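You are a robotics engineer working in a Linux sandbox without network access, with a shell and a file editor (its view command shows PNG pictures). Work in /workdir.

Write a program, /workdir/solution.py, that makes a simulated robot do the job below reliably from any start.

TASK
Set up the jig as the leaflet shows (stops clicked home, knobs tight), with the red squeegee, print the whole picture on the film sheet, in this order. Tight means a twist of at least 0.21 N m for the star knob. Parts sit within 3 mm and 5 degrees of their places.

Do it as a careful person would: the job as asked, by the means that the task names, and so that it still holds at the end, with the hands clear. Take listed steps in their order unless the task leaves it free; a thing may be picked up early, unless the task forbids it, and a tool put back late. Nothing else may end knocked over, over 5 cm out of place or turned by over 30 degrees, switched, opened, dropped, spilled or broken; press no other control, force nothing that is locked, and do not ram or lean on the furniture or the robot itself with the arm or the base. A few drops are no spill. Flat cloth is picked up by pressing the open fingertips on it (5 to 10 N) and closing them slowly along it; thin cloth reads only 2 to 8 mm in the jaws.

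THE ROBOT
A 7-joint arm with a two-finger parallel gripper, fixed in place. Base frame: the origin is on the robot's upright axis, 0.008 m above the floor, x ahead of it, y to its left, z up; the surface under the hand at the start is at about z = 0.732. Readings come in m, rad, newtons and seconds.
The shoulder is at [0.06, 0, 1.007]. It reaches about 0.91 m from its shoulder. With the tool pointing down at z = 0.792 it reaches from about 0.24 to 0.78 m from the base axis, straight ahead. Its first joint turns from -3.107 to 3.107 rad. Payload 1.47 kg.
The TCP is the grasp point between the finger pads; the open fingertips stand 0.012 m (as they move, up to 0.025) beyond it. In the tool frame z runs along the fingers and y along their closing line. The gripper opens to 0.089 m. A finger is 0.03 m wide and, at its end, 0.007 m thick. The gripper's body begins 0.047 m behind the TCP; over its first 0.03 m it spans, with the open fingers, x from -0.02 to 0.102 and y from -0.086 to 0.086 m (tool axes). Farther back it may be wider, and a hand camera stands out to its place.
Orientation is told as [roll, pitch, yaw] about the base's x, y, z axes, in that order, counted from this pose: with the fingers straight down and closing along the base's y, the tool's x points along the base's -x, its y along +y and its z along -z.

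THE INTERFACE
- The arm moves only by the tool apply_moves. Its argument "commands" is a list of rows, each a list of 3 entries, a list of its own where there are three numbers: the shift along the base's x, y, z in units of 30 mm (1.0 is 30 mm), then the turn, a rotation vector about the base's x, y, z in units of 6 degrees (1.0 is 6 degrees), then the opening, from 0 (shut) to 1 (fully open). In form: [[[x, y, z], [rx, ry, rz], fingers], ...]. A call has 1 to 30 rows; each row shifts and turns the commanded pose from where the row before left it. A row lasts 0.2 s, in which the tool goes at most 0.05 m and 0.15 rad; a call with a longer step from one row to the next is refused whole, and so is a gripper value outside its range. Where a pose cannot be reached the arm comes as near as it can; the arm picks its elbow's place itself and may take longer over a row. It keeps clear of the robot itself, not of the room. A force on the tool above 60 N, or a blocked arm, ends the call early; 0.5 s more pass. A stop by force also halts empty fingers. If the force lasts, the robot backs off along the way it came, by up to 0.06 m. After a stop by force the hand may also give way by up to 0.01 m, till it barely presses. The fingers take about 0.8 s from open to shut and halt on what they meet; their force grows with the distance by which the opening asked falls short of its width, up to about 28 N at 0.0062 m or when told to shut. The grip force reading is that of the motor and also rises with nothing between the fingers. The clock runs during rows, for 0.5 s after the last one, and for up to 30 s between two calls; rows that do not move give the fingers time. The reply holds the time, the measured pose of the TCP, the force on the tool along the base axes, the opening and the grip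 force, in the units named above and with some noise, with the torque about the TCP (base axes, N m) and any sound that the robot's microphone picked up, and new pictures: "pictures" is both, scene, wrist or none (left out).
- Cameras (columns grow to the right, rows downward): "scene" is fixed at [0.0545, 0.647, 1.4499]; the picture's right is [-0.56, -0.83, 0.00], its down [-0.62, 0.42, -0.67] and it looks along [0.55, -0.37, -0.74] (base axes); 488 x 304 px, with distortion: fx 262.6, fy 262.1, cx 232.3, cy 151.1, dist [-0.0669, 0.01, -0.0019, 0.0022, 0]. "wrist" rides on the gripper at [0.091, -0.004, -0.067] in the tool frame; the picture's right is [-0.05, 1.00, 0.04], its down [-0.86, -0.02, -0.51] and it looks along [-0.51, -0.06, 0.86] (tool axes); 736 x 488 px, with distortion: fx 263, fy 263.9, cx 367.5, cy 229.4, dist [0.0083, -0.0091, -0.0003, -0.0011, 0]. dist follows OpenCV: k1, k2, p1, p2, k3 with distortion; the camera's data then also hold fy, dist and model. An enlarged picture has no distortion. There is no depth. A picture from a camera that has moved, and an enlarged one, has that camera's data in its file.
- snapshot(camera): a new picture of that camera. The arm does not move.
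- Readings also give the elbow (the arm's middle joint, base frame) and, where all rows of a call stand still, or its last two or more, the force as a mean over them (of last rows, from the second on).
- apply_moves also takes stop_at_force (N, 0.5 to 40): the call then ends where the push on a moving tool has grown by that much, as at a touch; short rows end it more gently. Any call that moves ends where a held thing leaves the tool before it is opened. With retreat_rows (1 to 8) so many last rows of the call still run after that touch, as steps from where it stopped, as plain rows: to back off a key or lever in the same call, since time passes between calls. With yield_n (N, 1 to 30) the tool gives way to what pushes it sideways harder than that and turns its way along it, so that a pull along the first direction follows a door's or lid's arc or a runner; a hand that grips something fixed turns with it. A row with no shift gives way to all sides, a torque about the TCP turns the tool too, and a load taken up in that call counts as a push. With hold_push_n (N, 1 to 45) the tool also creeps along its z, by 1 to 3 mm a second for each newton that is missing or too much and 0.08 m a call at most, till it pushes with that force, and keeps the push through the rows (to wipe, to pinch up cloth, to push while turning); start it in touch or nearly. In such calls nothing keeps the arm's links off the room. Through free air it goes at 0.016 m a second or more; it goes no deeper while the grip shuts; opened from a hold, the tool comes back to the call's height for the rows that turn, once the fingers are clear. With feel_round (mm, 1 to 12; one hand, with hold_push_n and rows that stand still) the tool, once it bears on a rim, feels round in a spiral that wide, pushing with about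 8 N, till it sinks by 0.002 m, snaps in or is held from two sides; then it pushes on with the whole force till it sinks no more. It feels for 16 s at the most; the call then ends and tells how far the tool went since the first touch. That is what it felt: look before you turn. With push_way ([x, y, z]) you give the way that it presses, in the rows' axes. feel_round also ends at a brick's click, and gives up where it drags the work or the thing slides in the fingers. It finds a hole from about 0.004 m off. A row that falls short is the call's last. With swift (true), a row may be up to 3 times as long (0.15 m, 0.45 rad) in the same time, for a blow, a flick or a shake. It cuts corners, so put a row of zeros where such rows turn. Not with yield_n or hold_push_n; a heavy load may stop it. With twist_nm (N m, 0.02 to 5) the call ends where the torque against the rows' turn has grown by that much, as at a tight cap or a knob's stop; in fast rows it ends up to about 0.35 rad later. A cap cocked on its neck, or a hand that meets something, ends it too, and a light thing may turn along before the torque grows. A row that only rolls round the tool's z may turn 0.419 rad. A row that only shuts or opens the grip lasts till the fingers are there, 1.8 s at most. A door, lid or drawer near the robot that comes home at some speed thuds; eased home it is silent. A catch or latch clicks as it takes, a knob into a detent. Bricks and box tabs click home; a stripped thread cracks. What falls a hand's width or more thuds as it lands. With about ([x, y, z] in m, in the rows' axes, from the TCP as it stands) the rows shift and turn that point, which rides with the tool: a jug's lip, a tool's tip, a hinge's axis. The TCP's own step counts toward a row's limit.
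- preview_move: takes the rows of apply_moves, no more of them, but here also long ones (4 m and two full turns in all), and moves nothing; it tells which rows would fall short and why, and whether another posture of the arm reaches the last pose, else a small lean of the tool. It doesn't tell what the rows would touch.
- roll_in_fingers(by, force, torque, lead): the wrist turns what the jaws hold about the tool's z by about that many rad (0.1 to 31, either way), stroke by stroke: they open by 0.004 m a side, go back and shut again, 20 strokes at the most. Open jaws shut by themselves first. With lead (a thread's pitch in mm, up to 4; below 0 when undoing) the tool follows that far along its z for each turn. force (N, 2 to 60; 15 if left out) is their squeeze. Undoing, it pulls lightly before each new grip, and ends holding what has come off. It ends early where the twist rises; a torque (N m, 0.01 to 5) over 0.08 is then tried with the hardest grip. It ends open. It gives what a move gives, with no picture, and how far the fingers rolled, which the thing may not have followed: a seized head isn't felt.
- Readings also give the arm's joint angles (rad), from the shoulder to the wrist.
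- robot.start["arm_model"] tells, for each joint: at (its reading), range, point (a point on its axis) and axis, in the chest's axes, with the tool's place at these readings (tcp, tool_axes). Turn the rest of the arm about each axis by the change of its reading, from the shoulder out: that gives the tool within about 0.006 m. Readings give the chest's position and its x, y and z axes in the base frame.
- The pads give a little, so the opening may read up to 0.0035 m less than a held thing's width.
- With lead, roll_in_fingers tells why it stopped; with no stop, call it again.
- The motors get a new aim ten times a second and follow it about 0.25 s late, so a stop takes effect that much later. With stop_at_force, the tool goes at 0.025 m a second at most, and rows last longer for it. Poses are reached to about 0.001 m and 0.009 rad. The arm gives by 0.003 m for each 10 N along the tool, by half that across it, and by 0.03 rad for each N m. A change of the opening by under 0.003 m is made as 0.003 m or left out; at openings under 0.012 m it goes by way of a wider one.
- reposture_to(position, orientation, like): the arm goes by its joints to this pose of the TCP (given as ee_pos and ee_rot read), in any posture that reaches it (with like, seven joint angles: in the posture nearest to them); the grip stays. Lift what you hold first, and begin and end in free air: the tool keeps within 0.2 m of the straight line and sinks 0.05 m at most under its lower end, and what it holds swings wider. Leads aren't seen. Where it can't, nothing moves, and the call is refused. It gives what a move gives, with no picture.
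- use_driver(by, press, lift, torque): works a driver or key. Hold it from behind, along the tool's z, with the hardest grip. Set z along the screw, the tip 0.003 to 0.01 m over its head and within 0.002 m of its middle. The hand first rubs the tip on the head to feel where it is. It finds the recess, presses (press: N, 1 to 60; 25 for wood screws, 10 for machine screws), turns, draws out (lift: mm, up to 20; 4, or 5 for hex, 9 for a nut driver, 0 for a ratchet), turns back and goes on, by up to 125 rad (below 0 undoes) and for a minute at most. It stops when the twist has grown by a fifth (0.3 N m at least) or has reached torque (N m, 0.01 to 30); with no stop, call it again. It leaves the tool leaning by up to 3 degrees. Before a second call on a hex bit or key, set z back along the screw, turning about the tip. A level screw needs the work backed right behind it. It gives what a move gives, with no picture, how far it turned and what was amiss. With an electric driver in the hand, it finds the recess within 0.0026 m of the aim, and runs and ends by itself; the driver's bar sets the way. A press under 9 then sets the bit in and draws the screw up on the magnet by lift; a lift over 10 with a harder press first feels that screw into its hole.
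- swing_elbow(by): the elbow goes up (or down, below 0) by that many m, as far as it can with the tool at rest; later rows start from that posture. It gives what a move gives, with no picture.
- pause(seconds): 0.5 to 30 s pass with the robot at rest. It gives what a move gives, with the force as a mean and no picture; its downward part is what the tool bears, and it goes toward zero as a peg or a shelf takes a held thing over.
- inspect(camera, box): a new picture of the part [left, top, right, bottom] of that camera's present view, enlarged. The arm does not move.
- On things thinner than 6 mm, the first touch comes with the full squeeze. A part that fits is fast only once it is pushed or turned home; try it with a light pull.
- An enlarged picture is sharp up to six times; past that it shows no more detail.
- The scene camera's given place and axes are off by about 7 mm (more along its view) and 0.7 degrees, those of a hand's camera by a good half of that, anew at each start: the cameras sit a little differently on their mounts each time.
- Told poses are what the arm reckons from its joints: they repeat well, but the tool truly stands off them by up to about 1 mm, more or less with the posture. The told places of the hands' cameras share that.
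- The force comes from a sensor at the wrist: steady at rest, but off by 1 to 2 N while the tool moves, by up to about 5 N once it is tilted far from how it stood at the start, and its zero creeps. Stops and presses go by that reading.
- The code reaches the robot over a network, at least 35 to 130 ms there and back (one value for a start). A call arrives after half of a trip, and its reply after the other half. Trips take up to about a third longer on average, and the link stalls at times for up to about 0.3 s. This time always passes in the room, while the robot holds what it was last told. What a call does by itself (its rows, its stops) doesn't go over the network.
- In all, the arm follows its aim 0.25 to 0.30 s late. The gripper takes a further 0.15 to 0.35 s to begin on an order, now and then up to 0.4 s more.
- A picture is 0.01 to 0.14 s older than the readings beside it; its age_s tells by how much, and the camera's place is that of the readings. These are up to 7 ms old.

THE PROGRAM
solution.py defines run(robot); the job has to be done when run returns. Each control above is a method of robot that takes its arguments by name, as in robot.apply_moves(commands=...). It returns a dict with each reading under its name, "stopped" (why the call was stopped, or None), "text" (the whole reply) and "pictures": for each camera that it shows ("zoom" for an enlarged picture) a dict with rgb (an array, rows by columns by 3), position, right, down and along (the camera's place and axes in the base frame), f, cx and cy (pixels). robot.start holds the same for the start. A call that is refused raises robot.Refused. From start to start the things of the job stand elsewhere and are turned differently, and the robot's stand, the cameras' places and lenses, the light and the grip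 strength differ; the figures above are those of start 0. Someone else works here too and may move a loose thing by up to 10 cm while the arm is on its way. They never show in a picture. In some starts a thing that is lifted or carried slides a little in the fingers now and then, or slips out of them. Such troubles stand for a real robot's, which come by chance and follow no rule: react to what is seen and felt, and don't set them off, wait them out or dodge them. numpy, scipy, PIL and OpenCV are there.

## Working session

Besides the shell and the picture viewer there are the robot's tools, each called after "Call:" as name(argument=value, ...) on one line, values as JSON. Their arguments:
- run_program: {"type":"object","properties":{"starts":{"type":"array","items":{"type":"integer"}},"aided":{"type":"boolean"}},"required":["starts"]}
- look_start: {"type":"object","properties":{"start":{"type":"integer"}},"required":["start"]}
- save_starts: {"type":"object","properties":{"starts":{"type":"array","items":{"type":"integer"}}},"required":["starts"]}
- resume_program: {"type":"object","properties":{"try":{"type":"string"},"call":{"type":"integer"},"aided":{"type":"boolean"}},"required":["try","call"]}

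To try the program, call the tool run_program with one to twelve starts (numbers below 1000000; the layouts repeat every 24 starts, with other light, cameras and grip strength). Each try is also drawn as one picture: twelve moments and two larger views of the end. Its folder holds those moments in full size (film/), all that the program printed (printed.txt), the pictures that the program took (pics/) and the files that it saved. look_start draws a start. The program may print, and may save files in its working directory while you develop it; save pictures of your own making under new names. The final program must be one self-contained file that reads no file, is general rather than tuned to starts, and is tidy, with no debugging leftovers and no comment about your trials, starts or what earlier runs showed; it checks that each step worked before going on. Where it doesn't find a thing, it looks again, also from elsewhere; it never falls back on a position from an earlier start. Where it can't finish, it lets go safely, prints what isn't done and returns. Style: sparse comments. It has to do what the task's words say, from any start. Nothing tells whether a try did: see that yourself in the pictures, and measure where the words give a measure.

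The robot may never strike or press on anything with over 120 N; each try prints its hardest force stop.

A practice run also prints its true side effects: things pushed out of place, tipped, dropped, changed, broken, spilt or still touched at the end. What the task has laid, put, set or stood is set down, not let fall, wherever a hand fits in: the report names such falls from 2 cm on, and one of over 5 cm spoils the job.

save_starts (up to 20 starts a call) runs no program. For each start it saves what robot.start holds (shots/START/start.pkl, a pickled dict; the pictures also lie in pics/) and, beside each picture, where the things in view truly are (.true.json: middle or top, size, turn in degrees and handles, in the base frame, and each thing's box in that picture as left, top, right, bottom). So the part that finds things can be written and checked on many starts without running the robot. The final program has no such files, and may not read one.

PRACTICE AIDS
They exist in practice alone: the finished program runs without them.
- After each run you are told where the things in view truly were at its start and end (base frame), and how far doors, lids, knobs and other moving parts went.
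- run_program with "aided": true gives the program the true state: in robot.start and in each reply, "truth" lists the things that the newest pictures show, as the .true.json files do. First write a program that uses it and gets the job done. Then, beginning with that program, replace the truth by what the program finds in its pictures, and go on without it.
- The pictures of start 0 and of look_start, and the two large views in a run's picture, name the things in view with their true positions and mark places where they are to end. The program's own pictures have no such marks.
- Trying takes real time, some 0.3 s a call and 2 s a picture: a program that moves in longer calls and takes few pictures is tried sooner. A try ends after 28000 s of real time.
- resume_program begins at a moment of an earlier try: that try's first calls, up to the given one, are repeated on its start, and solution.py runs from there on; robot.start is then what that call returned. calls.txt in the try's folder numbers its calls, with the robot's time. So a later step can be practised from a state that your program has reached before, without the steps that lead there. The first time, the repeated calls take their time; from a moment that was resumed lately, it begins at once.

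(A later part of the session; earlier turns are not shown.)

```bash
cd /workdir && ls && cat dev/dry.py && wc -l src/*.py && cat dev/build.sh dev/full.py
```

```text
__pycache__
dev
pics
runs
shots
solution.py
src
src_022
start0
v
exec(open('/workdir/dev/lib.py').read())
import time, traceback
LOG=[]
def log(*a): LOG.append(' '.join(map(str,a)))
off_truth=way_truth=snap=save_state=lambda *a:''
class Fake:
    Refused=KeyError
    def __init__(s,start): s.start=start; s.kin=Kinematics(start); s.pose=Pose(start['ee_pos'],Rotation.from_euler('xyz',start['ee_rot']).as_matrix()@TOOL_DOWN); s.q=np.array(start['joint angles']); s.t=0; s.block=0; s.w=OPEN; s.bad=0
    def rep(s,stopped=None): return {'ee_pos':s.pose.p,'ee_rot':Rotation.from_matrix(s.pose.R@TOOL_DOWN).as_euler('xyz'),'grip_width':s.w,'force':[0,0,0],'ft_torque':[0,0,0],'joint angles':s.q,'text':'heard: snap','stopped':stopped}
    def apply_moves(s,commands,**o):
        for d,r,g in commands:
            assert norm(d)*.03<=.05 and norm(np.radians(r)*6)<=.42
            s.pose=Pose(s.pose.p+np.array(d)*.03,turn(np.radians(r)*6)@s.pose.R); s.w=max(g*OPEN,s.block)
        q=s.kin.solve(s.pose,0.0,s.q); s.t+=.2*len(commands)+.6
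        if q is not None and norm(turn_of(s.kin.forward(q)[0].R@s.pose.R.T))<.01: s.q=q
        else: s.bad+=1
        return s.rep()
    def reposture_to(s,position,orientation,like):
        s.t+=.75+1.11*abs(s.q-like).max(); s.q=np.array(like); s.pose=s.kin.forward(s.q)[0]; return s.rep()
    def roll_in_fingers(s,**o): return s.rep('the torque asked')
def layout(n):
    T=[]
    for f in glob.glob(f'/workdir/shots/{n}/pics/*.true.json'):
        d=json.load(open(f)); d=d if isinstance(d,list) else d.get('things',d)
        T+=[t for t in d if not any(norm(np.array(t['centre'])-u['centre'])<.002 for u in T)]
    return T
class Dry(Job):
    def survey(s):
        T=s.T; J=s.jig=true_jig(T); s.table=J.p[2]-PLATE_HEIGHT; B=s.bench=Bench(J,s.kin.shoulder); B.update=lambda v:None; B.find_squeegee=lambda v:None
        for t in T:
            k=t['name'].split()[-1]; y=np.radians(t.get('yaw',0)); c=t['centre']
            if k in PIECES and k!='leaflet':
                h={'stop':.008,'spacer':.0135,'knob':.013,'bar':.0045,'screen':.0125,'squeegee':.057}[k]
                B.things.append(Thing(k,Pose([c[0],c[1],s.table+h],rz(y)@ON_SIDE if k=='stop' else rz(y+np.pi/2))))
                if k=='squeegee': B.things.append(Thing('holder',B.things[-1].pose.raised(-.057)))
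        B.find_leaflet(View(s.robot.start['pictures']['scene'])); s.notes.append(str((B.top.local(B.all('leaflet')[0].pose.p)[:2]).round(2)) if B.all('leaflet') else 'noleaf')
        for k,n in PARTS.items():
            while len(B.all(k))<n:
                o=B.all(k)[0]; t=Thing(k,o.pose); t.pose=Pose(s.free_spots(t)[0]+(o.pose.p[2]-s.table)*UP,o.pose.R); B.things.append(t)
        B.all('screen')[0].way_known=True; s.prepare()
    def prepare(s): pass
    def attempt(s,step,args,tries=2): return Job.attempt(s,step,args,2)
    def look(s): return None
    def zoom(s,*a): return None
    def fit(s,t,*a,**k): return Thing(t.kind,t.pose),1,None
    def recheck(s,t): return t,None
    def sits(s,k,h):
        s.hover(h.p+.22*UP); t=[t for t in s.bench.all(k) if norm(t.pose.p-h.p)<.01]
        if t: t[0].fixed=True; return t[0]
    def find_hole(s,stop,v):
        if not stop.lying: return
        try: T=s.vantage(stop, lambda way: abs(way @ stop.pose.R[:, 2]) > 0.47)
        except Failed: return
        s.travel(T,OPEN); stop.way_known=True
    def take(s,t,g):
        s.robot.block=g.width; log('take',t.kind,round(g.cost,2)); s.notes.append(t.kind[:2]+(f'{g.cost:.1f}' if g.cost else '')); Job.take(s,t,g)
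    def release(s,*a): t=Job.release(s,*a); s.robot.block=0; return t
    def press(s,*a): Job.press(s,*a); return 0
    def make_room(s,t,*a): s.notes.append('MR'); return Job.make_room(s,t,*a)
    def slip_on(s,tool,*a): s.arm.move(tool)
Arm.height_over=lambda s,p:0
def dry(n,cls=Dry):
    LOG.clear(); t0=time.time(); r=Fake(pickle.load(open(f'/workdir/shots/{n}/start.pkl','rb'))); w=cls(r); w.T=layout(n); w.notes=[]
    g=globals(); P=print; g['print']=lambda *a: a[0].startswith('Not') and P(a[0])
    try: w.work()
    except Exception: traceback.print_exc()
    del g['print']
    print(n,f'{r.t:.0f}s cpu{time.time()-t0:.0f} bad{r.bad}',' '.join(w.notes),*{l for l in LOG if 'FAILED' in l},flush=True); return w
if __name__=='__main__':
    for n in sys.argv[1:]: dry(n)
  163 src/a_core.py
   86 src/b_arm.py
  120 src/c_view.py
   92 src/d_jig.py
  118 src/e_shapes.py
  133 src/f_see.py
  247 src/g_bench.py
   54 src/h_hand.py
   73 src/i_grip.py
   26 src/k_eye.py
  281 src/m_job.py
  184 src/n_handle.py
  189 src/p_job.py
 1766 total
#!/bin/bash
# build.sh [extra file]: debug build
cd /workdir
(for f in src/*.py; do cat $f; echo; echo; done; cat dev/dbg.py dev/tap.py $@) > solution.py
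python3 -m py_compile solution.py
Work = Job
def run(robot):
    G['job'] = w = Job(Tap(robot))
    try: w.work()
    except Exception: log(traceback.format_exc()); print('CRASH', traceback.format_exc()[-300:])
```

```bash
cd /workdir && cat src/a_core.py src/b_arm.py src/m_job.py
```

```text
"""Sets up the screen printing jig and prints the picture on the film sheet."""
import itertools

import cv2
import numpy as np
from scipy import ndimage
from scipy.optimize import differential_evolution, least_squares, minimize
from scipy.spatial.transform import Rotation

MM = 0.001
UP = np.array([0.0, 0.0, 1.0])
TOOL_DOWN = np.diag([-1.0, 1.0, -1.0])
OPEN = 0.0888


class Failed(Exception):
    """A step did not work; it may be tried again."""


def vec(*v):
    return np.array(v, float)


def unit(v):
    return v / np.maximum(np.linalg.norm(v, axis=-1, keepdims=True), 1e-12)


def norm(v):
    return float(np.linalg.norm(v))


def wrap(a, period=2 * np.pi):
    return (a + period / 2) % period - period / 2


def turn(v):
    return Rotation.from_rotvec(v).as_matrix()


def turn_of(R):
    return Rotation.from_matrix(R).as_rotvec()


def rz(a):
    return turn([0, 0, a])


def heading(v):
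    return float(np.arctan2(v[1], v[0]))


def level(a):
    return vec(np.cos(a), np.sin(a), 0)


def tool_axes(yaw, lean=0.0):
    """Fingers down, the camera looking toward yaw; a positive lean swings the hand away from its camera side."""
    return rz(yaw) @ turn([0, lean, 0]) @ TOOL_DOWN


def tip_reach(width):
    """How far the fingertips stand beyond the TCP at this opening."""
    return np.sqrt(0.055 ** 2 - (width / 2 - 0.0089) ** 2) - 0.030


class Pose:
    def __init__(self, p=(0, 0, 0), R=None):
        self.p = np.array(p, float)
        self.R = np.eye(3) if R is None else np.array(R, float)

    def __call__(self, points):
        return np.asarray(points, float) @ self.R.T + self.p

    def __mul__(self, other):
        return Pose(self(other.p), self.R @ other.R)

    def local(self, points):
        return (np.asarray(points, float) - self.p) @ self.R

    def inv(self):
        return Pose(-self.p @ self.R, self.R.T)

    def shifted(self, d):
        return Pose(self.p + d, self.R)

    def raised(self, h):
        return self.shifted(h * UP)

    @property
    def yaw(self):
        return heading(self.R[:, 0])


class Kinematics:
    def __init__(self, start):
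        model = start["arm_model"]
        chest = Pose(start["chest position"], np.array(start["chest axes"]).T)
        self.at = np.array(model["at"])
        self.range = np.array(model["range"])
        self.points = chest(model["point"])
        self.axes = unit(np.array(model["axis"]) @ chest.R.T)
        self.tool = chest * Pose(model["tcp"], np.array(model["tool_axes"]).T)
        self.shoulder = self.points[1]
        wrist = self.wrist(self.points, self.axes)
        self.length = sum(norm(np.cross(end - self.points[3], self.axes[3])) for end in (self.shoulder, wrist))
        self.hand_length, self.wrist_offset = -self.tool.local(wrist)[2], norm(self.tool.local(wrist)[:2])

    @staticmethod
    def wrist(points, axes):
        return points[4] + axes[4] * ((points[5] - points[4]) @ axes[4])

    def forward(self, q):
        turns = Rotation.from_rotvec(self.axes * (q - self.at)[:, None]).as_matrix()
        R, t = np.eye(3), np.zeros(3)
        points, axes = np.empty((7, 3)), np.empty((7, 3))
        for i in range(7):
            points[i], axes[i] = R @ self.points[i] + t, R @ self.axes[i]
            R = R @ turns[i]
            t = points[i] - R @ self.points[i]
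        return Pose(t, R) * self.tool, points, axes

    def bearing(self, p):
        return heading(p - self.shoulder)

    def radius(self, p):
        return norm((p - self.shoulder)[:2])

    def overreach(self, pose, margin):
        """By how much the wrist would be farther from the shoulder than the stretched arm has it, less the margin."""
        flange = pose.p - self.hand_length * pose.R[:, 2] - self.shoulder
        out = level(heading(flange))
        wrist = flange - self.wrist_offset * unit(out - (out @ pose.R[:, 2]) * pose.R[:, 2])
        return max(0.0, norm(wrist) - self.length + margin)

    def drawn_in(self, pose):
        return pose.shifted(-1.1 * self.overreach(pose, 0.005) * level(self.bearing(pose.p)))

    def solve(self, pose, margin=0.12, near=None):
        """Joint angles that reach the pose with room to spare, with the elbow up or near to given ones, or None."""
        bearing = self.bearing(pose.p - 0.247 * pose.R[:, 2])
        q = vec(bearing, 0.2, 0, 1.7, 0, 1.2, wrap(bearing - tool_yaw(pose.R) + np.pi)) if near is None else near.copy()
        free = [0, 1, 3, 4, 5, 6]
        for _ in range(25):
            tool, points, axes = self.forward(q)
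            error = np.r_[pose.p - tool.p, 0.3 * turn_of(pose.R @ tool.R.T)]
            if norm(error) < 1e-4:
                break
            J = np.c_[np.cross(axes, tool.p - points), 0.3 * axes].T[:, free]
            step = np.linalg.solve(J.T @ J + 1e-5 * np.eye(6), J.T @ error)
            q[free] += step * min(1.0, 0.5 / np.abs(step).max())
        else:
            return None
        if near is not None:
            return np.clip(q, self.range[:, 0] + margin, self.range[:, 1] - margin)
        q[6] = wrap(q[6])
        inside = np.all(q > self.range[:, 0] + margin) and np.all(q < self.range[:, 1] - margin)
        return q if inside else None


def tool_yaw(R):
    """The yaw that is left once the tool is turned the shortest way to point down."""
    axis = np.cross(R[:, 2], -UP)
    return heading((turn(unit(axis) * np.arctan2(norm(axis), -R[2, 2])) @ R @ TOOL_DOWN)[:, 0])
OUT_OF_REACH = "out of reach"


class Arm:
    def __init__(self, robot):
        self.robot = robot
        self.kin = Kinematics(robot.start)
        self.heard = []
        self.read(robot.start)
        self.aim = self.pose
        self.opening = OPEN

    def read(self, reply):
        self.reply = reply
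        self.pose = Pose(reply["ee_pos"], Rotation.from_euler("xyz", reply["ee_rot"]).as_matrix() @ TOOL_DOWN)
        self.width = reply["grip_width"]
        self.force = np.array(reply["force"])
        self.torque = np.array(reply["ft_torque"])
        self.joints = np.array(reply["joint angles"])
        self.heard += [line for line in reply["text"].splitlines() if line.startswith("heard")]
        return reply

    def row(self, a, b):
        return [((b.p - a.p) / 0.03).tolist(), (np.degrees(turn_of(b.R @ a.R.T)) / 6).tolist(),
                float(np.clip(self.opening / OPEN, 0, 1))]

    def follow(self, path, rest=0, **options):
        """Runs through the poses, one a row. Returns why the arm stopped early, or None."""
        path = list(path) + [path[-1]] * rest
        for i in range(0, len(path), 30):
            part = path[i:i + 30]
            rows = [self.row(a, b) for a, b in zip([self.aim] + part, part)]
            self.read(self.robot.apply_moves(commands=rows, **options))
            self.aim = part[-1]
            if self.reply["stopped"] or OUT_OF_REACH in self.reply["text"]:
                self.aim = self.pose
                return self.reply["stopped"] or OUT_OF_REACH
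        return None

    @staticmethod
    def line(a, b, step=0.04, swing=0.13):
        spin = turn_of(b.R @ a.R.T)
        n = int(max(norm(b.p - a.p) / step, norm(spin) / swing)) + 1
        return [Pose(a.p + s * (b.p - a.p), turn(s * spin) @ a.R) for s in np.arange(1, n + 1) / n]

    def move(self, goal, step=0.04, swing=0.13, rest=0, **options):
        return self.follow(self.line(self.aim, goal, step, swing), rest, **options)

    def height_over(self, pose):
        return self.pose.p[2] - pose.p[2]

    def catch_up(self):
        """Takes the aim anew if it has drifted, as it does while the tool keeps a push. Call it at rest in free air."""
        drifted = norm(self.pose.p - self.aim.p) > 0.0018 or norm(turn_of(self.pose.R @ self.aim.R.T)) > 0.012
        if drifted:
            self.aim = self.pose
        return drifted

    def rise(self, height):
        self.move(self.aim.raised(height), 0.015, rest=2)
        self.catch_up()

    def push(self, force, **options):
        return self.follow([self.aim] * 3, hold_push_n=force, push_way=[0, 0, -1], **options)

    def screw(self, angle, **options):
        """Turns what stands between the fingers. Returns why it stopped, or None."""
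        self.read(self.robot.roll_in_fingers(by=angle, lead=float(np.sign(angle)), **options))
        self.aim, self.opening = self.pose, self.width
        return self.reply["stopped"]

    def jaws(self, opening):
        self.opening = opening
        self.follow([self.aim])

    def glide(self, q):
        """Goes to these joint angles, in stages so short that the way is plain. Returns why it stopped, or None."""
        stages = int(np.max(np.abs(q - self.joints) / vec(0.9, 1, 0.9, 1.2, 1.5, 1.5, 7))) + 1
        for stage in np.linspace(self.joints, q, stages + 1)[1:]:
            pose = self.kin.forward(stage)[0]
            angles = Rotation.from_matrix(pose.R @ TOOL_DOWN).as_euler("xyz")
            self.read(self.robot.reposture_to(position=pose.p.tolist(), orientation=angles.tolist(), like=stage.tolist()))
            self.aim = self.pose if self.reply["stopped"] else pose
            if self.reply["stopped"]:
                return self.reply["stopped"]
        return None
class Mover:
    """Moving over the table without touching anything."""

    def __init__(self, robot):
        self.robot = robot
        self.arm = Arm(robot)
        self.kin = self.arm.kin
        self.eye = Eye(self.arm)
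        self.hand = Hand(self.eye.bracket)
        self.jig = self.bench = None
        self.table = 0.75
        self.held = self.hold = self.origin = self.span = None

    def outline(self, width, held=None, hold=None):
        """The points of the hand, and of what it holds, in the tool frame."""
        points = self.hand.points(width)
        if held is None:
            return points
        extra = hold(held.points())
        return np.r_[points, np.c_[extra, np.zeros(len(extra))]]

    def room(self, tool, points, skip=(), floor=0.0):
        """The gap that these points of the hand leave to the things and to a floor that high above the table."""
        placed = tool(points[:, :3])
        above = np.min(placed[:, 2] - points[:, 3]) - self.table - floor
        if self.bench is None:
            return above - 0.12
        return above if above < 0 else self.bench.gap(placed, points[:, 3], (self.held, *skip))

    def reach(self, tool, margin=0.12):
        """The joint angles for the pose if the arm gets there with its forearm clear, else None."""
        q = None if self.kin.overreach(tool, 0.008) else self.kin.solve(tool, margin)
        if q is None or self.bench is None:
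            return q
        _, points, axes = self.kin.forward(q)
        wrist = self.kin.wrist(points, axes)
        forearm = np.linspace(wrist, wrist + axes[4] * ((points[3] - wrist) @ axes[4]), 12)
        skip = [self.held, *self.bench.all("column")]
        clear = wrist[2] > self.table + 0.08 and self.bench.gap(forearm, np.full(12, 0.075), skip) > 0
        return q if clear else None

    def way(self, goal, opening):
        """Straight up, across by the joints at the lowest height that is clear, and straight down."""
        arm, kin = self.arm, self.kin
        points = self.outline(arm.width, self.held, self.hold)
        posture = kin.solve(goal, 0.0)
        for top in min(arm.aim.p[2], goal.p[2]) + np.arange(0, 0.42, 0.015) if posture is not None else ():
            a, b = (kin.drawn_in(pose.raised(max(0.0, top - pose.p[2]))) for pose in (arm.aim, goal))
            first, last = kin.solve(a, 0.0, arm.joints), kin.solve(b, 0.08, posture)
            if last is None or self.room(b, self.hand.points(opening), floor=0.03) < 0.008:
                continue
            first = arm.joints if first is None else first
            path = np.linspace(first, last, int(np.abs(last - first) @ vec(45, 40, 30, 30, 15, 15, 8)) + 2)
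            if all(self.room(kin.forward(q)[0], points, floor=0.038) > 0.014 for q in path):
                return top, last
        raise Failed("no clear way")

    def climb(self, a, b):
        """Goes up or down from a to b, nearer to the shoulder where the arm is too short."""
        path = [self.arm.aim]
        for pose in self.arm.line(a, b, 0.025 if self.held else 0.035):
            path += self.arm.line(path[-1], self.kin.drawn_in(pose))
        return self.arm.follow(path[1:], 1)

    def travel(self, goal, opening=None):
        """Goes to the pose; the fingers take the opening before the hand comes down."""
        arm = self.arm
        top, joints = self.way(goal, arm.width if opening is None else opening)
        stopped = self.climb(arm.aim, arm.aim.raised(top - arm.aim.p[2])) if top > arm.aim.p[2] else None
        if not stopped or stopped == OUT_OF_REACH:
            stopped = arm.glide(joints)
        if not stopped and opening not in (None, arm.opening):
            arm.jaws(opening)
        stopped = stopped or self.climb(Pose([*goal.p[:2], arm.aim.p[2]], arm.aim.R), goal)
        if stopped or norm(arm.pose.p - goal.p) > 0.015:
            raise Failed(f"the arm did not arrive ({stopped})")
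        if arm.catch_up():
            arm.move(goal, rest=1)

    def nearest(self, tools, points, room, skip=()):
        """Of these poses, one that has room and is reached with little turning of the wrist; the earlier the better."""
        costs = []
        for k, tool in enumerate(tools):
            q = self.reach(tool) if self.room(tool, points, skip) > room else None
            if q is not None:
                costs.append((abs(q[6] - self.arm.joints[6]) + 6 * k / len(tools), k))
        if not costs:
            raise Failed("the hand has no room there")
        return tools[min(costs)[1]]

    def poke(self, point):
        """Brings the shut fingertips over the point. Returns the tool's pose that has them on it."""
        tools = []
        for lean, k in itertools.product((0, 0.15, -0.15, 0.3, -0.3), range(8)):
            R = tool_axes(self.jig.yaw + k * np.pi / 4, lean)
            tools.append(Pose(point + 0.008 * UP - R @ vec(-0.013 * np.sign(lean), 0, tip_reach(0)), R))
        tool = self.nearest(tools, self.hand.points(0.0), 0.003)
        self.travel(tool.raised(0.01), 0.0)
        return tool.raised(-0.008)

    def press(self, tool, force, step=0.002):
        """Presses down toward the pose. Returns how far above it the tool was stopped."""
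        self.arm.move(tool.raised(-0.006 - 0.0005 * force), step, stop_at_force=force)
        return self.arm.height_over(tool)


class Looker(Mover):
    """Finding the things."""

    def look(self):
        view = self.eye.look()
        return self.bench.balance(view) if self.bench else view

    def zoom(self, point, radius):
        return self.bench.balance(self.eye.zoom(point, radius))

    def hover(self, place):
        """Puts the camera there, looking down."""
        bearing = self.kin.bearing(place)
        for lean, roll in itertools.product((0.45, 0.2, 0.0, 0.7, -0.2), (0, 1.2, -1.2, 2.4, -2.4)):
            tool = self.eye.tool_for(place, tool_axes(bearing + np.pi + roll, lean))
            if self.room(tool, self.hand.points(OPEN), floor=0.04) > 0.015 and self.reach(tool, 0.2) is not None:
                return self.travel(tool, OPEN)
        raise Failed("no pose to look from")

    def look_down(self, place):
        self.hover(place)
        return self.look()

    def find_jig(self):
        z = 0.758
        hints = [spot_jig(view, z) for view in (View(self.robot.start["pictures"]["scene"]), self.eye.lens)]
        spots = [pose.p for _, pose in sorted(hints, key=lambda hint: -hint[0])]
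        spots += [self.kin.shoulder + 0.45 * level(bearing) for bearing in (0.3, -0.4, 1.0, -1.1)]
        for spot in spots:
            view = self.look_down(vec(spot[0], spot[1], z + 0.36))
            guess = spot_jig(view, z)[1]
            fits = [fit_jig([view], guess * flip, Pose(), (8, 4, 2)) for flip in (Pose(), Pose([-0.016, 0, 0], rz(np.pi)))]
            jig, mount, share = max(fits, key=lambda fit: fit[2])
            views = self.calibrate(view, jig) if share > 0.85 else None
            if views:
                return views
        raise Failed("the jig is not to be seen")

    def calibrate(self, first, jig):
        """Pictures from all round fix both the jig's pose and the camera's true place on the hand."""
        views = [first]
        self.table = jig.p[2] - PLATE_HEIGHT
        yaw = self.kin.bearing(jig.p) + np.pi
        for roll, x, y, h, lean in ((-1.4, 0.02, 0.05, 0.16, 0), (-2.5, 0.06, -0.03, 0.16, 0), (-0.1, 0.03, 0, 0.18, -0.2),
                                    (1.4, 0.02, -0.05, 0.16, 0), (2.5, 0.05, 0.03, 0.16, 0)):
            tool = Pose(jig([x, y, h]), tool_axes(yaw + roll, lean))
            if self.kin.solve(tool) is not None:
                self.travel(tool)
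                views.append(self.look())
        jig, mount, share = fit_jig(views, jig, Pose(), (10, 4, 2, 2))
        log('jig', share, jig.p, jig.yaw, turn_of(jig.R), mount.p, turn_of(mount.R))
        if share < 0.85:
            return None
        self.jig, self.eye.mount = Pose(jig.p, rz(jig.yaw)), mount
        self.table = jig.p[2] - PLATE_HEIGHT
        self.bench = Bench(self.jig, self.kin.shoulder)
        return [self.bench.balance(view) for view in views]

    def find_leaflet(self):
        for roll, y in ((2.75, 0.03), (2.5, -0.03), (-2.6, 0)):
            place = self.jig([0.04, y, 0.28])
            tool = Pose(place, tool_axes(self.kin.bearing(place) + np.pi + roll, -0.5))
            if not self.bench.all("leaflet") and self.reach(tool) is not None:
                self.travel(tool)
                self.bench.find_leaflet(self.look())
        if not self.bench.all("leaflet"):
            raise Failed("the leaflet is not to be seen")

    def survey(self):
        first = self.find_jig()[0]
        self.find_leaflet()
        places = ((0.05, 0.37), (0.25, -0.12), (0.22, -0.40), (-0.06, -0.45), (-0.14, -0.18))
        views = [self.look_down(self.jig([x, y, 0.31])) for x, y in places] + [first]
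        self.bench.find_squeegee(views)
        for view in views:
            self.bench.update(view)

    def search(self, kind, count=1):
        """Looks over the table bit by bit, beginning under the hand, till so many loose things of the kind are known."""
        here = vec(*self.arm.pose.p[:2], self.jig.p[2] + 0.24)
        places = [self.jig([x, y, 0.24]) for x in (-0.13, 0.06, 0.25) for y in np.arange(-0.58, 0.6, 0.185)]
        views = []
        for place in sorted(places + [here], key=lambda p: norm(p - here)):
            try:
                views.append(self.look_down(place))
            except Failed:
                continue
            self.bench.update(views[-1])
            if kind == "squeegee":
                self.bench.find_squeegee(views)
            if len(self.bench.loose(kind)) >= count:
                return
        raise Failed(f"no {kind} is to be seen")

    def fit(self, thing, reaches=(0.005, 0.002, 0.001), **freedom):
        """A copy of the thing, fitted to a new picture; the share of it in view; and that picture."""
        view = self.zoom(thing.pose.p, 0.035) if thing.kind in ROUND else self.look()
        image, valid, new = shade(view, thing.kind), self.bench.unhidden(view, thing), Thing(thing.kind, thing.pose)
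        if thing.kind == "screen":
            new.quality = fit_mesh(view, image, new, reaches, least=0.25, **freedom)
        else:
            new.quality = min(fit_outline(view, image, valid, new, reaches, **freedom), cover(view, image, valid, new)[1])
        shown = cover(view, image, valid, thing)[0]
        log('fit', thing.kind, round(new.quality, 2), round(shown, 2), ((new.pose.p - thing.pose.p) * 1000).round(1), round(norm(turn_of(new.pose.R @ thing.pose.R.T)), 2), off_truth(self, new))
        return new, shown, view

    def refit(self, thing):
        new, _, view = self.fit(thing)
        if new.quality < 0.6:
            thing.quality = 0.0
            raise Failed(f"the {thing.kind} is not where it was")
        thing.pose = new.pose
        return view

    def recheck(self, thing):
        """Sees that the thing has not been moved, as far as it shows from here. Returns its fit and the picture."""
        new, shown, view = self.fit(thing)
        aside = norm(np.cross(new.pose.p - thing.pose.p, unit(thing.pose.p - view.pose.p)))
        if shown > 0.4 and (new.quality < 0.45 or aside > (0.003 if thing.kind in ROUND else 0.005)):
            thing.quality = 0.0
            raise Failed(f"the {thing.kind} is not where it was")
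        return new, view

    def vantage(self, thing, wanted=lambda way: True):
        """A pose from which the camera has a free, slanting view of the thing."""
        tools = []
        for slope, k in itertools.product((0.85, 1.05, 0.65, 1.3), range(16)):
            way = np.cos(slope) * level(k * np.pi / 8) + np.sin(slope) * UP
            ray = thing.pose.p + np.arange(0.02, 0.2, 0.004)[:, None] * way
            if wanted(way) and self.bench.gap(ray, np.full(len(ray), 0.008), [thing]) > 0:
                tools.append(self.eye.tool_for(thing.pose.p + 0.22 * way, tool_axes(heading(-way), slope - 0.95)))
        return self.nearest(tools, self.hand.points(OPEN), 0.015)

    def find_hole(self, thing, view):
        """Tells a part's ends apart: the hole shows as a dark spot amid one of them."""
        seen = thing
        if thing.lying:
            try:
                tool = self.vantage(thing, lambda way: abs(way @ thing.pose.R[:, 2]) > 0.47)
            except Failed:
                return
            self.travel(tool, OPEN)
            seen, view = self.recheck(thing)
        end = np.sign(seen.pose.local(view.pose.p)[2])
        xs = np.arange(-28, 29) * 0.25 * MM
        face = view.plan(seen.pose * Pose([0, 0, ROUND[thing.kind][1] / 2 * end]), xs, xs)[0].mean(2)
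        face, r = cv2.GaussianBlur(face, (0, 0), 1.5), np.hypot(xs[:, None], xs)
        share = np.percentile(face[r < 0.0025], 15) / np.percentile(face[(r > 0.0045) & (r < 0.006)], 25)
        if (share < 0.86) == (end > 0):
            thing.pose = thing.pose * Pose(R=TOOL_DOWN)
        thing.way_known = True
        log('hole', share, way_truth(thing))

    def find(self, kind):
        """A loose thing of this kind, as it is seen now from above."""
        for _ in range(5):
            if not self.bench.loose(kind):
                self.search(kind)
            thing = min(self.bench.loose(kind), key=lambda t: t.failures + max(0, 0.8 - t.quality) + norm(t.pose.p - self.arm.pose.p))
            place = thing.pose.p + (0.21 if kind in ROUND else 0.28) * UP + 0.04 * bool(thing.failures) * level(2 * thing.failures)
            thing.quality = min(thing.quality, 0.8)
            self.bench.update(self.look_down(place))
            if thing in self.bench.things:
                try:
                    view = self.refit(thing)
                    if not thing.way_known and (kind == "stop" or kind == "knob" and not thing.lying):
                        self.find_hole(thing, view)
                    if kind == "screen" and not thing.way_known:
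                        raise Failed("the ink's end is not to be told")
                    return thing
                except Failed:
                    thing.failures += 1
                    if thing.failures > 1:
                        self.bench.forget(thing)
        raise Failed(f"no {kind} is clearly seen")
```

```bash
cd /workdir && cat src/n_handle.py src/p_job.py
```

```text
class Handler(Looker):
    """Taking things and putting them down."""

    def strain(self, tool, points, skip, least):
        """What it costs to have the hand there, as tight places and stretched joints do."""
        room = self.room(tool, points, skip)
        q = self.reach(tool) if room > least else None
        if q is None:
            return np.inf
        return 200 * max(0.0, 0.006 - room) + 0.05 * abs(q[6]) + max(0.0, 0.7 - q[3]) + 2 * max(0.0, 0.35 - abs(q[5]), q[3] - 2.8)

    def effort(self, thing, grip, skip=()):
        """What it costs to take the thing with this grip; sets how wide the fingers open for it."""
        least = np.inf
        for slack, extra in ((0.014, 0), (0.007, 0.4)):
            if extra < least:
                cost = extra + self.strain(grip.tool(thing.pose), self.hand.points(grip.width + slack), [thing, *skip], 0.002)
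                if cost < least:
                    least, grip.opening = cost, grip.width + slack
        return grip.cost + least

    def best_grip(self, thing, grips, most=1.5):
        best = None
        for grip in sorted(grips, key=lambda g: g.cost):
            effort = self.effort(thing, grip) if grip.cost < most else np.inf
            if effort < most:
                most, best = effort, grip
        return best

    def choose(self, thing, grips, places, most=3.0):
        """The best grip and place that go together, or None. places(grip) gives poses for the thing."""
        best = None
        for grip in sorted(grips, key=lambda g: g.cost):
            effort = self.effort(thing, grip) if grip.cost < most else np.inf
            for place in places(grip) if effort < most else ():
                cost = effort + self.strain(grip.tool(place), self.hand.points(grip.width + 0.009), [thing], 0.0015)
                cost += 0.03 * norm(turn_of(place.R @ thing.pose.R.T))
                if cost < most:
                    most, best = cost, (grip, place)
        return best

    def tight_grip(self, thing):
        """The rough grip that leaves the hand most room."""
        def badness(x):
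            grip = rough_grip(thing, *x)
            tool = grip.tool(thing.pose)
            room = self.room(tool, self.hand.points(grip.width + 0.007), [thing])
            return grip.cost + 300 * max(0.0, 0.005 - room) + 1000 * max(0.0, 0.0025 - room) + 300 * self.kin.overreach(tool, 0.012)

        bounds = [(-np.pi, np.pi), (-0.8, 0.9)] + [(-1, 1)] * 3
        for seed in range(0 if thing.kind in ("screen", "squeegee") else 3):
            grip = rough_grip(thing, *differential_evolution(badness, bounds, maxiter=30, popsize=10, polish=False,
                                                             seed=seed + 4 * thing.failures).x)
            if self.effort(thing, grip) < np.inf:
                return grip
        return None

    def turned(self, grip, pose, count=12):
        """The pose turned about the upright in steps that square the hand with the jig."""
        first = self.jig.yaw - tool_yaw(grip.tool(pose).R)
        return [Pose(pose.p, rz(first + k * 2 * np.pi / count) @ pose.R) for k in range(count)]

    def free_spots(self, thing):
        """Bare places of the table within easy reach, the best first."""
        spots = []
        for x, y in itertools.product(np.arange(-0.12, 0.32, 0.025), np.arange(-0.6, 0.55, 0.025)):
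            spot = self.bench.top([x, y, 0])
            if 0.3 < self.kin.radius(spot) < 0.68:
                gap = self.bench.gap(spot[None], np.zeros(1), [thing], 0.08)
                if gap > 0.035:
                    spots.append((0.1 * norm(spot - thing.pose.p) + 0.1 * abs(self.kin.radius(spot) - 0.5) - gap, spot))
        return [spot for _, spot in sorted(spots, key=lambda s: s[0])]

    def take(self, thing, grip):
        arm, tool = self.arm, grip.tool(thing.pose)
        thing.failures += 1
        self.travel(tool.raised(0.038), grip.opening)
        if thing.failures % 2:
            self.recheck(thing)
        if arm.move(tool, 0.005, rest=1, stop_at_force=6) and arm.height_over(tool) > 0.003:
            raise Failed(f"the fingers met something beside the {thing.kind}")
        arm.jaws(0.0)
        if not -0.0045 < arm.width - grip.width < 0.003:
            arm.jaws(max(grip.opening, arm.width + 0.006))
            raise Failed(f"the fingers missed the {thing.kind}")
        miss = arm.pose.inv() * tool
        self.held, self.hold = thing, slide(grip.hold, [miss.p[0], miss.p[2], turn_of(miss.R)[1]])
        self.origin, self.span = thing.pose, arm.width
        thing.failures = 0

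    def check_grip(self):
        if self.arm.width < self.span - 0.006:
            raise Failed(f"the {self.held.kind} slipped out")

    def has_slid(self):
        """Sees how a large thing sits between the pads. Small ones show too little, and are felt into place."""
        thing, tool = self.held, self.arm.pose
        self.check_grip()
        if thing.kind in ROUND:
            return False
        thing.pose = tool * self.hold
        new = self.fit(thing, (0.008, 0.004, 0.002, 0.001), spread=(0.002, 0.002, 0.05),
                       move=lambda pose, x: tool * slide(tool.inv() * pose, x))[0]
        shift = np.linalg.norm(new.pose(new.corners) - thing.pose(new.corners), axis=1).max()
        log('slid', shift, off_truth(self, thing))
        if new.quality < 0.6 or shift < 0.004:
            return False
        thing.pose, self.hold = new.pose, tool.inv() * new.pose
        return True

    def carry(self, place, height, look=True):
        """Brings the held thing that high above the place. Returns the tool's pose that has it at the place."""
        for _ in range(3):
            self.travel((place * self.hold.inv()).raised(height))
            if not (look and self.has_slid()):
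                return place * self.hold.inv()
        raise Failed(f"the {self.held.kind} keeps sliding in the fingers")

    def release(self, place):
        thing = self.held
        self.arm.jaws(self.arm.width + 0.009)
        thing.pose, self.held = place, None
        self.arm.rise(0.045)
        return thing

    def set_down(self, place, look=True):
        self.press(self.carry(place, 0.02, look), 4, 0.003)
        self.check_grip()
        self.release(place)

    def make_room(self, thing, neighbours=True):
        """Moves the thing to a bare place where a working grip can be taken; else moves what hems it in."""
        def good(pose):
            there = Thing(thing.kind, pose)
            if self.bench.gap(pose(points), np.zeros(len(points)), [thing]) < 0.015 or not self.bench.bears(pose(points)):
                return False
            return there.upside_down or any(self.effort(there, g, [thing]) < 0.4 for g in working_grips(there) if g.cost < 0.1)

        old, points = thing.pose, thing.points()
        grip = self.best_grip(thing, plain_grips(thing, [-0.55])) if thing.upside_down else None
        if grip:
            axes, rise = turn(np.pi / 2 * grip.tool(old).R[:, 1]) @ old.R, ROUND[thing.kind][0]
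        else:
            axes, rise = old.R, old.p[2] - self.bench.ground(old.p, thing)
            grip = self.best_grip(thing, plain_grips(thing)) or self.tight_grip(thing)
        for spot in self.free_spots(thing)[:40] if grip else ():
            places = list(filter(good, (Pose(spot + rise * UP, rz(k * np.pi / 6) @ axes) for k in range(12))))
            plan = self.choose(thing, [grip], lambda _: places, np.inf)
            if plan:
                self.take(thing, grip)
                return self.set_down(plan[1], look=not grip.rough)
        near = [(t.distance(old(points)).min(), k, t) for k, t in enumerate(self.bench.all("bar", *ROUND)) if not t.fixed and t is not thing]
        if neighbours and not grip and near and min(near)[0] < 0.05:
            return self.make_room(min(near)[2], False)
        thing.failures += 1
        raise Failed(f"no way to take the {thing.kind}")

    def fetch(self, kind, places):
        """Takes up a thing of this kind so that it can go to one of places(thing, grip). Returns that place."""
        for _ in range(4):
            thing = self.find(kind)
            on_jig = thing.lying and self.bench.ground(thing.pose.p) > self.table + 0.005
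            grips = [] if on_jig or kind == "stop" and not thing.way_known else working_grips(thing)
            plan = self.choose(thing, grips, lambda grip: places(thing, grip))
            if plan:
                self.take(thing, plan[0])
                return plan[1]
            self.make_room(thing)
        raise Failed(f"no way to take the {kind}")

    def let_go(self):
        """Puts back what is still held, or looks where it fell, and lifts the hand clear."""
        arm, thing = self.arm, self.held
        arm.jaws(arm.opening)
        if thing and arm.width < 0.008:
            self.bench.forget(thing)
            self.held = None
            arm.jaws(0.016)
        arm.rise(0.06 if arm.pose.p[2] < self.table + 0.11 else 0.0)
        if self.held:
            self.span = arm.width
            self.set_down(self.origin)
        elif thing:
            self.search(thing.kind, len(self.bench.loose(thing.kind)) + 1)
TWIST = 0.3
PRINT_FORCE = 12.5


class Job(Handler):
    def is_caught(self):
        """Feels whether a pin holds the part from both sides."""
        arm, middle, forces = self.arm, self.arm.aim, []
        for side in (1, -1):
            arm.move(middle.shifted(side * 0.0025 * middle.R[:, 1]), 0.003, rest=2)
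            forces.append(arm.force @ middle.R[:, 1])
        arm.move(middle)
        log('caught', np.round(forces, 1))
        return forces[1] - forces[0] > 5

    def slip_on(self, tool, slack, depth):
        """Lowers the held part onto a pin that goes so deep into it, feeling for the hole if it lands on the tip."""
        arm = self.arm
        self.press(tool, 4, 0.004)
        for force, radius in ((6, 4), (12, 7)):
            found = arm.height_over(tool) < slack
            self.check_grip()
            found = found or arm.push(force, feel_round=radius)
            self.check_grip()
            log('slip_on', arm.height_over(tool))
            if found and (arm.height_over(tool) < 0.01 if depth > 0.02 else self.is_caught()):
                return
        raise Failed(f"the {self.held.kind} did not go on")

    def sits(self, kind, home):
        """Sees whether such a part is at its place; if so, it counts as part of the jig from now on."""
        near = [t for t in self.bench.all(kind) if norm((t.pose.p - home.p)[:2]) < 0.012]
        self.hover(home.p + (0.22 if kind in ROUND else 0.26) * UP)
        view = self.zoom(home.p, 0.035) if kind in ROUND else self.look()
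        image, thing = shade(view, kind), Thing(kind, home)
        if kind == "spacer":
            ring = view.project(home(rings((5.5, 13.5), (7.5, 13.5))))
            thing.quality = np.mean((view.sample(image, ring) > 0.5) | (view.sample(view.rgb, ring)[:, 0] > 1.2 * view.table[0]))
        elif kind in ROUND:
            thing = fit_round(view, image, view.clear > 0, kind, view.project(home.p), home.p[2] - thing.rest_height, True)
        elif kind == "screen":
            thing.quality = fit_mesh(view, image, thing, (0.005, 0.002, 0.001))
        else:
            thing.quality = fit_outline(view, image, view.clear > 0, thing, (0.005, 0.002, 0.001))
        off = norm(thing.pose.p - home.p) if kind in ROUND else np.abs(thing.pose(thing.corners) - home(thing.corners)).max()
        log('sits', kind, round(thing.quality, 2), off, off_truth(self, thing))
        if thing.quality < 0.6 or off > (0.0025 if kind == "screen" else 0.0035):
            for other in near:
                other.fixed, other.quality = False, 0.0
            return None
        thing.pose, thing.fixed = Pose(home.p, thing.pose.R), True
        self.bench.forget(*near)
        self.bench.things.append(thing)
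        return thing

    def mount(self, kind, home, put):
        """Puts a part in its place, unless an earlier try has left one there."""
        there = home in self.begun and self.sits(kind, home)
        self.begun.append(home)
        if not there:
            put(kind, home)
            there = self.sits(kind, home)
        if not there:
            raise Failed(f"the {kind} is not at its place")
        return there

    def put_round(self, kind, home):
        def places(thing, grip):
            pose = Pose(home.p, upright(thing.pose.R))
            lowest = grip.tool(pose)(self.hand.points(grip.width)[:, :3])[:, 2].min()
            return self.turned(grip, pose.raised(max(0.0, self.jig.p[2] + 0.002 - lowest)))

        depth = {"stop": PIN_HEIGHT, "spacer": STUD_HEIGHT, "knob": 0.007}[kind]
        place = self.fetch(kind, places)
        self.arm.heard.clear()
        self.slip_on(self.carry(place, depth + 0.016), 0.0025, depth)
        self.release(Pose(home.p, place.R))

    def put_screen(self, kind, home):
        arm, clear = self.arm, self.jig.R @ vec(-0.0025, -0.0025, 0)
        tool = self.carry(self.fetch(kind, lambda thing, grip: [home.shifted(clear)]), 0.063)
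        height = self.press(tool, 7, 0.004)
        log('screen down', height)
        self.check_grip()
        if not -0.005 < height < 0.012:
            raise Failed("the screen does not lie flat")
        arm.move(arm.aim.shifted(-clear + 0.0005 * UP), 0.001, stop_at_force=6)
        self.release(home)

    def put_bar(self, kind, home):
        place = self.fetch(kind, lambda thing, grip: [home, home * Pose(R=rz(np.pi))])
        self.slip_on(self.carry(place, 0.039), 0.004, 0.023)
        self.release(place)

    def fit_stop(self, home):
        def clicked():
            return any("snap" in sound for sound in self.arm.heard)

        stop = self.mount("stop", home, self.put_round)
        tool = self.poke(home.p + stop.rest_height * UP)
        for force, step in ((15, 0.002), (30, 0.002), (40, 0.002), (40, 0.004)):
            height = self.press(tool, force, step)
            log('stop pressed', height, self.arm.heard)
            if clicked() or abs(height) > 0.006:
                break
        self.arm.rise(0.02)
        if abs(height) > 0.003 or not clicked():
            stop.fixed = abs(height) < 0.003
            raise Failed("the stop did not click home")

    def fit_knob(self, home):
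        arm, knob = self.arm, self.mount("knob", home, self.put_round)
        tools = [pinch(home.p, knob.pose.yaw + k * np.pi / 3, 0, 0.03, 0.007) for k in range(6)]
        tool = self.nearest(tools, self.hand.points(0.045), 0.002, [knob])
        self.travel(tool.raised(0.03), 0.045)
        if arm.move(tool, 0.005, rest=1, stop_at_force=6):
            raise Failed("the fingers met something beside the knob")
        for _ in range(4):
            stopped = arm.screw(31, torque=TWIST)
            if stopped:
                break
        arm.rise(0.03)
        seated = home.raised(-0.0065)
        height = self.press(self.poke(home.p + knob.rest_height * UP).raised(-0.0065), 3)
        arm.rise(0.02)
        log('knob top', height)
        knob.pose = seated.raised(height)
        if "torque asked" not in (stopped or "") or abs(height) > 0.003:
            raise Failed("the knob is not tight")

    def print_picture(self):
        arm = self.arm
        start = self.jig([0.108, 0, 0.0545])
        place = self.fetch("squeegee", lambda thing, grip: [Pose(start, rz(self.jig.yaw + a)) for a in (0, np.pi)])
        tool = self.carry(place, 0.04)
        save_state(self, 'print')
        if not -0.005 < self.press(tool, 5, 0.004) < 0.01:
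            raise Failed("the lip did not reach the mesh")
        stroke = [arm.aim] * 4 + arm.line(arm.aim, arm.aim.shifted(-0.19 * self.jig.R[:, 0]), 0.0075)
        stopped = arm.follow(stroke, hold_push_n=PRINT_FORCE)
        arm.rise(0.05)
        if stopped:
            raise Failed("the stroke was cut short")
        self.slip_on(self.carry(self.origin, 0.06), 0.004, 0.04)
        self.release(self.origin)
        self.look_down(self.jig([0, 0, 0.26]))
        self.zoom(self.jig.p, 0.08)

    def steps(self):
        def at(point, height):
            return self.jig * Pose(point + height * UP)

        yield "look over the table", self.survey, lambda: ()
        for k, pin in enumerate(PINS):
            yield f"stop {k + 1}", self.fit_stop, lambda: (at(pin, 0.0105),)
        yield "screen", self.mount, lambda: ("screen", at(0, 0.0155), self.put_screen)
        for k, stud in enumerate(STUDS):
            yield f"spacer {k + 1}", self.mount, lambda: ("spacer", at(stud, 0.0135), self.put_round)
        for k, stud in enumerate(STUDS[::2]):
            yield f"bar {k + 1}", self.mount, lambda: ("bar", at(stud * (0, 1, 0), 0.0325), self.put_bar)
        for k, stud in enumerate(STUDS):
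            yield f"knob {k + 1}", self.fit_knob, lambda: (at(stud, 0.056),)
        yield "print", self.print_picture, lambda: ()

    def attempt(self, step, args, tries=6):
        """Returns None once the step has worked, else why its last try failed."""
        for _ in range(tries):
            try:
                step(*args)
                return None
            except (Failed, self.robot.Refused) as error:
                why = str(error)
                log('FAILED', step.__name__, why)
                snap(self)
            if step != self.let_go:
                self.attempt(self.let_go, (), 3)
        return why

    def work(self):
        steps = self.steps()
        self.begun = []
        for k, (name, step, args) in enumerate(steps):
            if k < G.get('from', 0): continue
            log('STEP', k, name); k and save_state(self, f's{k}')
            why = self.attempt(step, args())
            if why:
                print(f"Not done ({why}):", ", ".join([name] + [later for later, _, _ in steps]))
                return
        print("The jig is set up and the picture is printed.")
```

```bash
cd /workdir && sed -i 's/^LOG=\[\]$/LOG=[]; G={}/' dev/dry.py && (python3 dev/dry.py 0 1 2 3 4 5 2>&1 | tail -30 > /tmp/d1.txt &  python3 dev/dry.py 6 7 8 9 10 11 2>&1 | tail -30 > /tmp/d2.txt; wait); cat /tmp/d1.txt /tmp/d2.txt
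```

```text
0 541s cpu50 bad0 [ 0.3  -0.12] MR st0.6 st st0.2 MR st st sc0.5 sp0.2 sp0.2 sp0.2 sp0.2 ba ba kn kn kn kn0.2 sq
1 572s cpu59 bad0 noleaf MR st st MR st0.4 st MR st st0.2 sc0.5 sp0.2 sp0.2 sp0.2 sp0.2 MR ba0.3 ba ba kn kn0.2 kn kn sq
2 521s cpu47 bad0 [0.3  0.02] st MR st0.5 st st0.3 sc sp0.2 sp0.2 sp0.2 sp0.5 ba ba kn kn kn kn0.2 sq
3 540s cpu73 bad0 [0.35 0.02] MR st0.4 st MR st0.5 st st0.3 sc0.2 sp0.2 sp0.2 sp0.2 sp0.2 ba ba kn kn0.8 kn kn0.2 sq
4 551s cpu81 bad0 [ 0.31 -0.05] MR st0.4 st0.2 st st0.2 sc sp0.2 sp0.2 MR sp0.2 sp0.2 sp0.2 ba ba kn kn MR kn0.1 kn kn sq
5 608s cpu97 bad0 noleaf MR st0.8 st MR st0.3 st MR MR kn MR st0.3 st sc sp0.2 sp0.5 sp0.2 sp0.2 ba ba MR kn0.0 kn kn kn kn sq
6 577s cpu52 bad0 [ 0.31 -0.07] MR st0.1 st MR st0.3 st MR st st sc sp0.2 sp0.7 sp0.2 sp0.2 ba ba kn kn kn0.2 kn0.2 sq
7 528s cpu70 bad0 [0.34 0.08] st0.2 MR st0.8 st st sc0.8 sp0.5 sp0.5 sp0.2 sp0.2 ba ba0.2 kn kn0.2 kn MR kn0.3 kn sq
8 523s cpu63 bad0 [ 0.29 -0.05] st0.2 st0.3 MR st0.6 st sc sp0.2 sp0.2 sp0.2 sp0.2 ba ba kn kn kn MR kn0.2 kn sq
9 533s cpu52 bad0 noleaf st MR st0.3 st st sc sp0.2 sp0.2 sp0.2 sp0.2 ba ba kn kn kn0.2 kn sq
10 536s cpu57 bad0 [ 0.26 -0.06] MR st st st0.3 MR st0.8 st sc sp0.2 sp0.2 sp0.2 sp0.7 ba ba kn kn kn kn sq
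11 528s cpu73 bad0 [ 0.31 -0.06] MR st0.4 st st st0.2 sc sp0.2 sp0.5 sp0.2 sp0.2 ba ba kn kn kn MR kn0.0 kn sq
```

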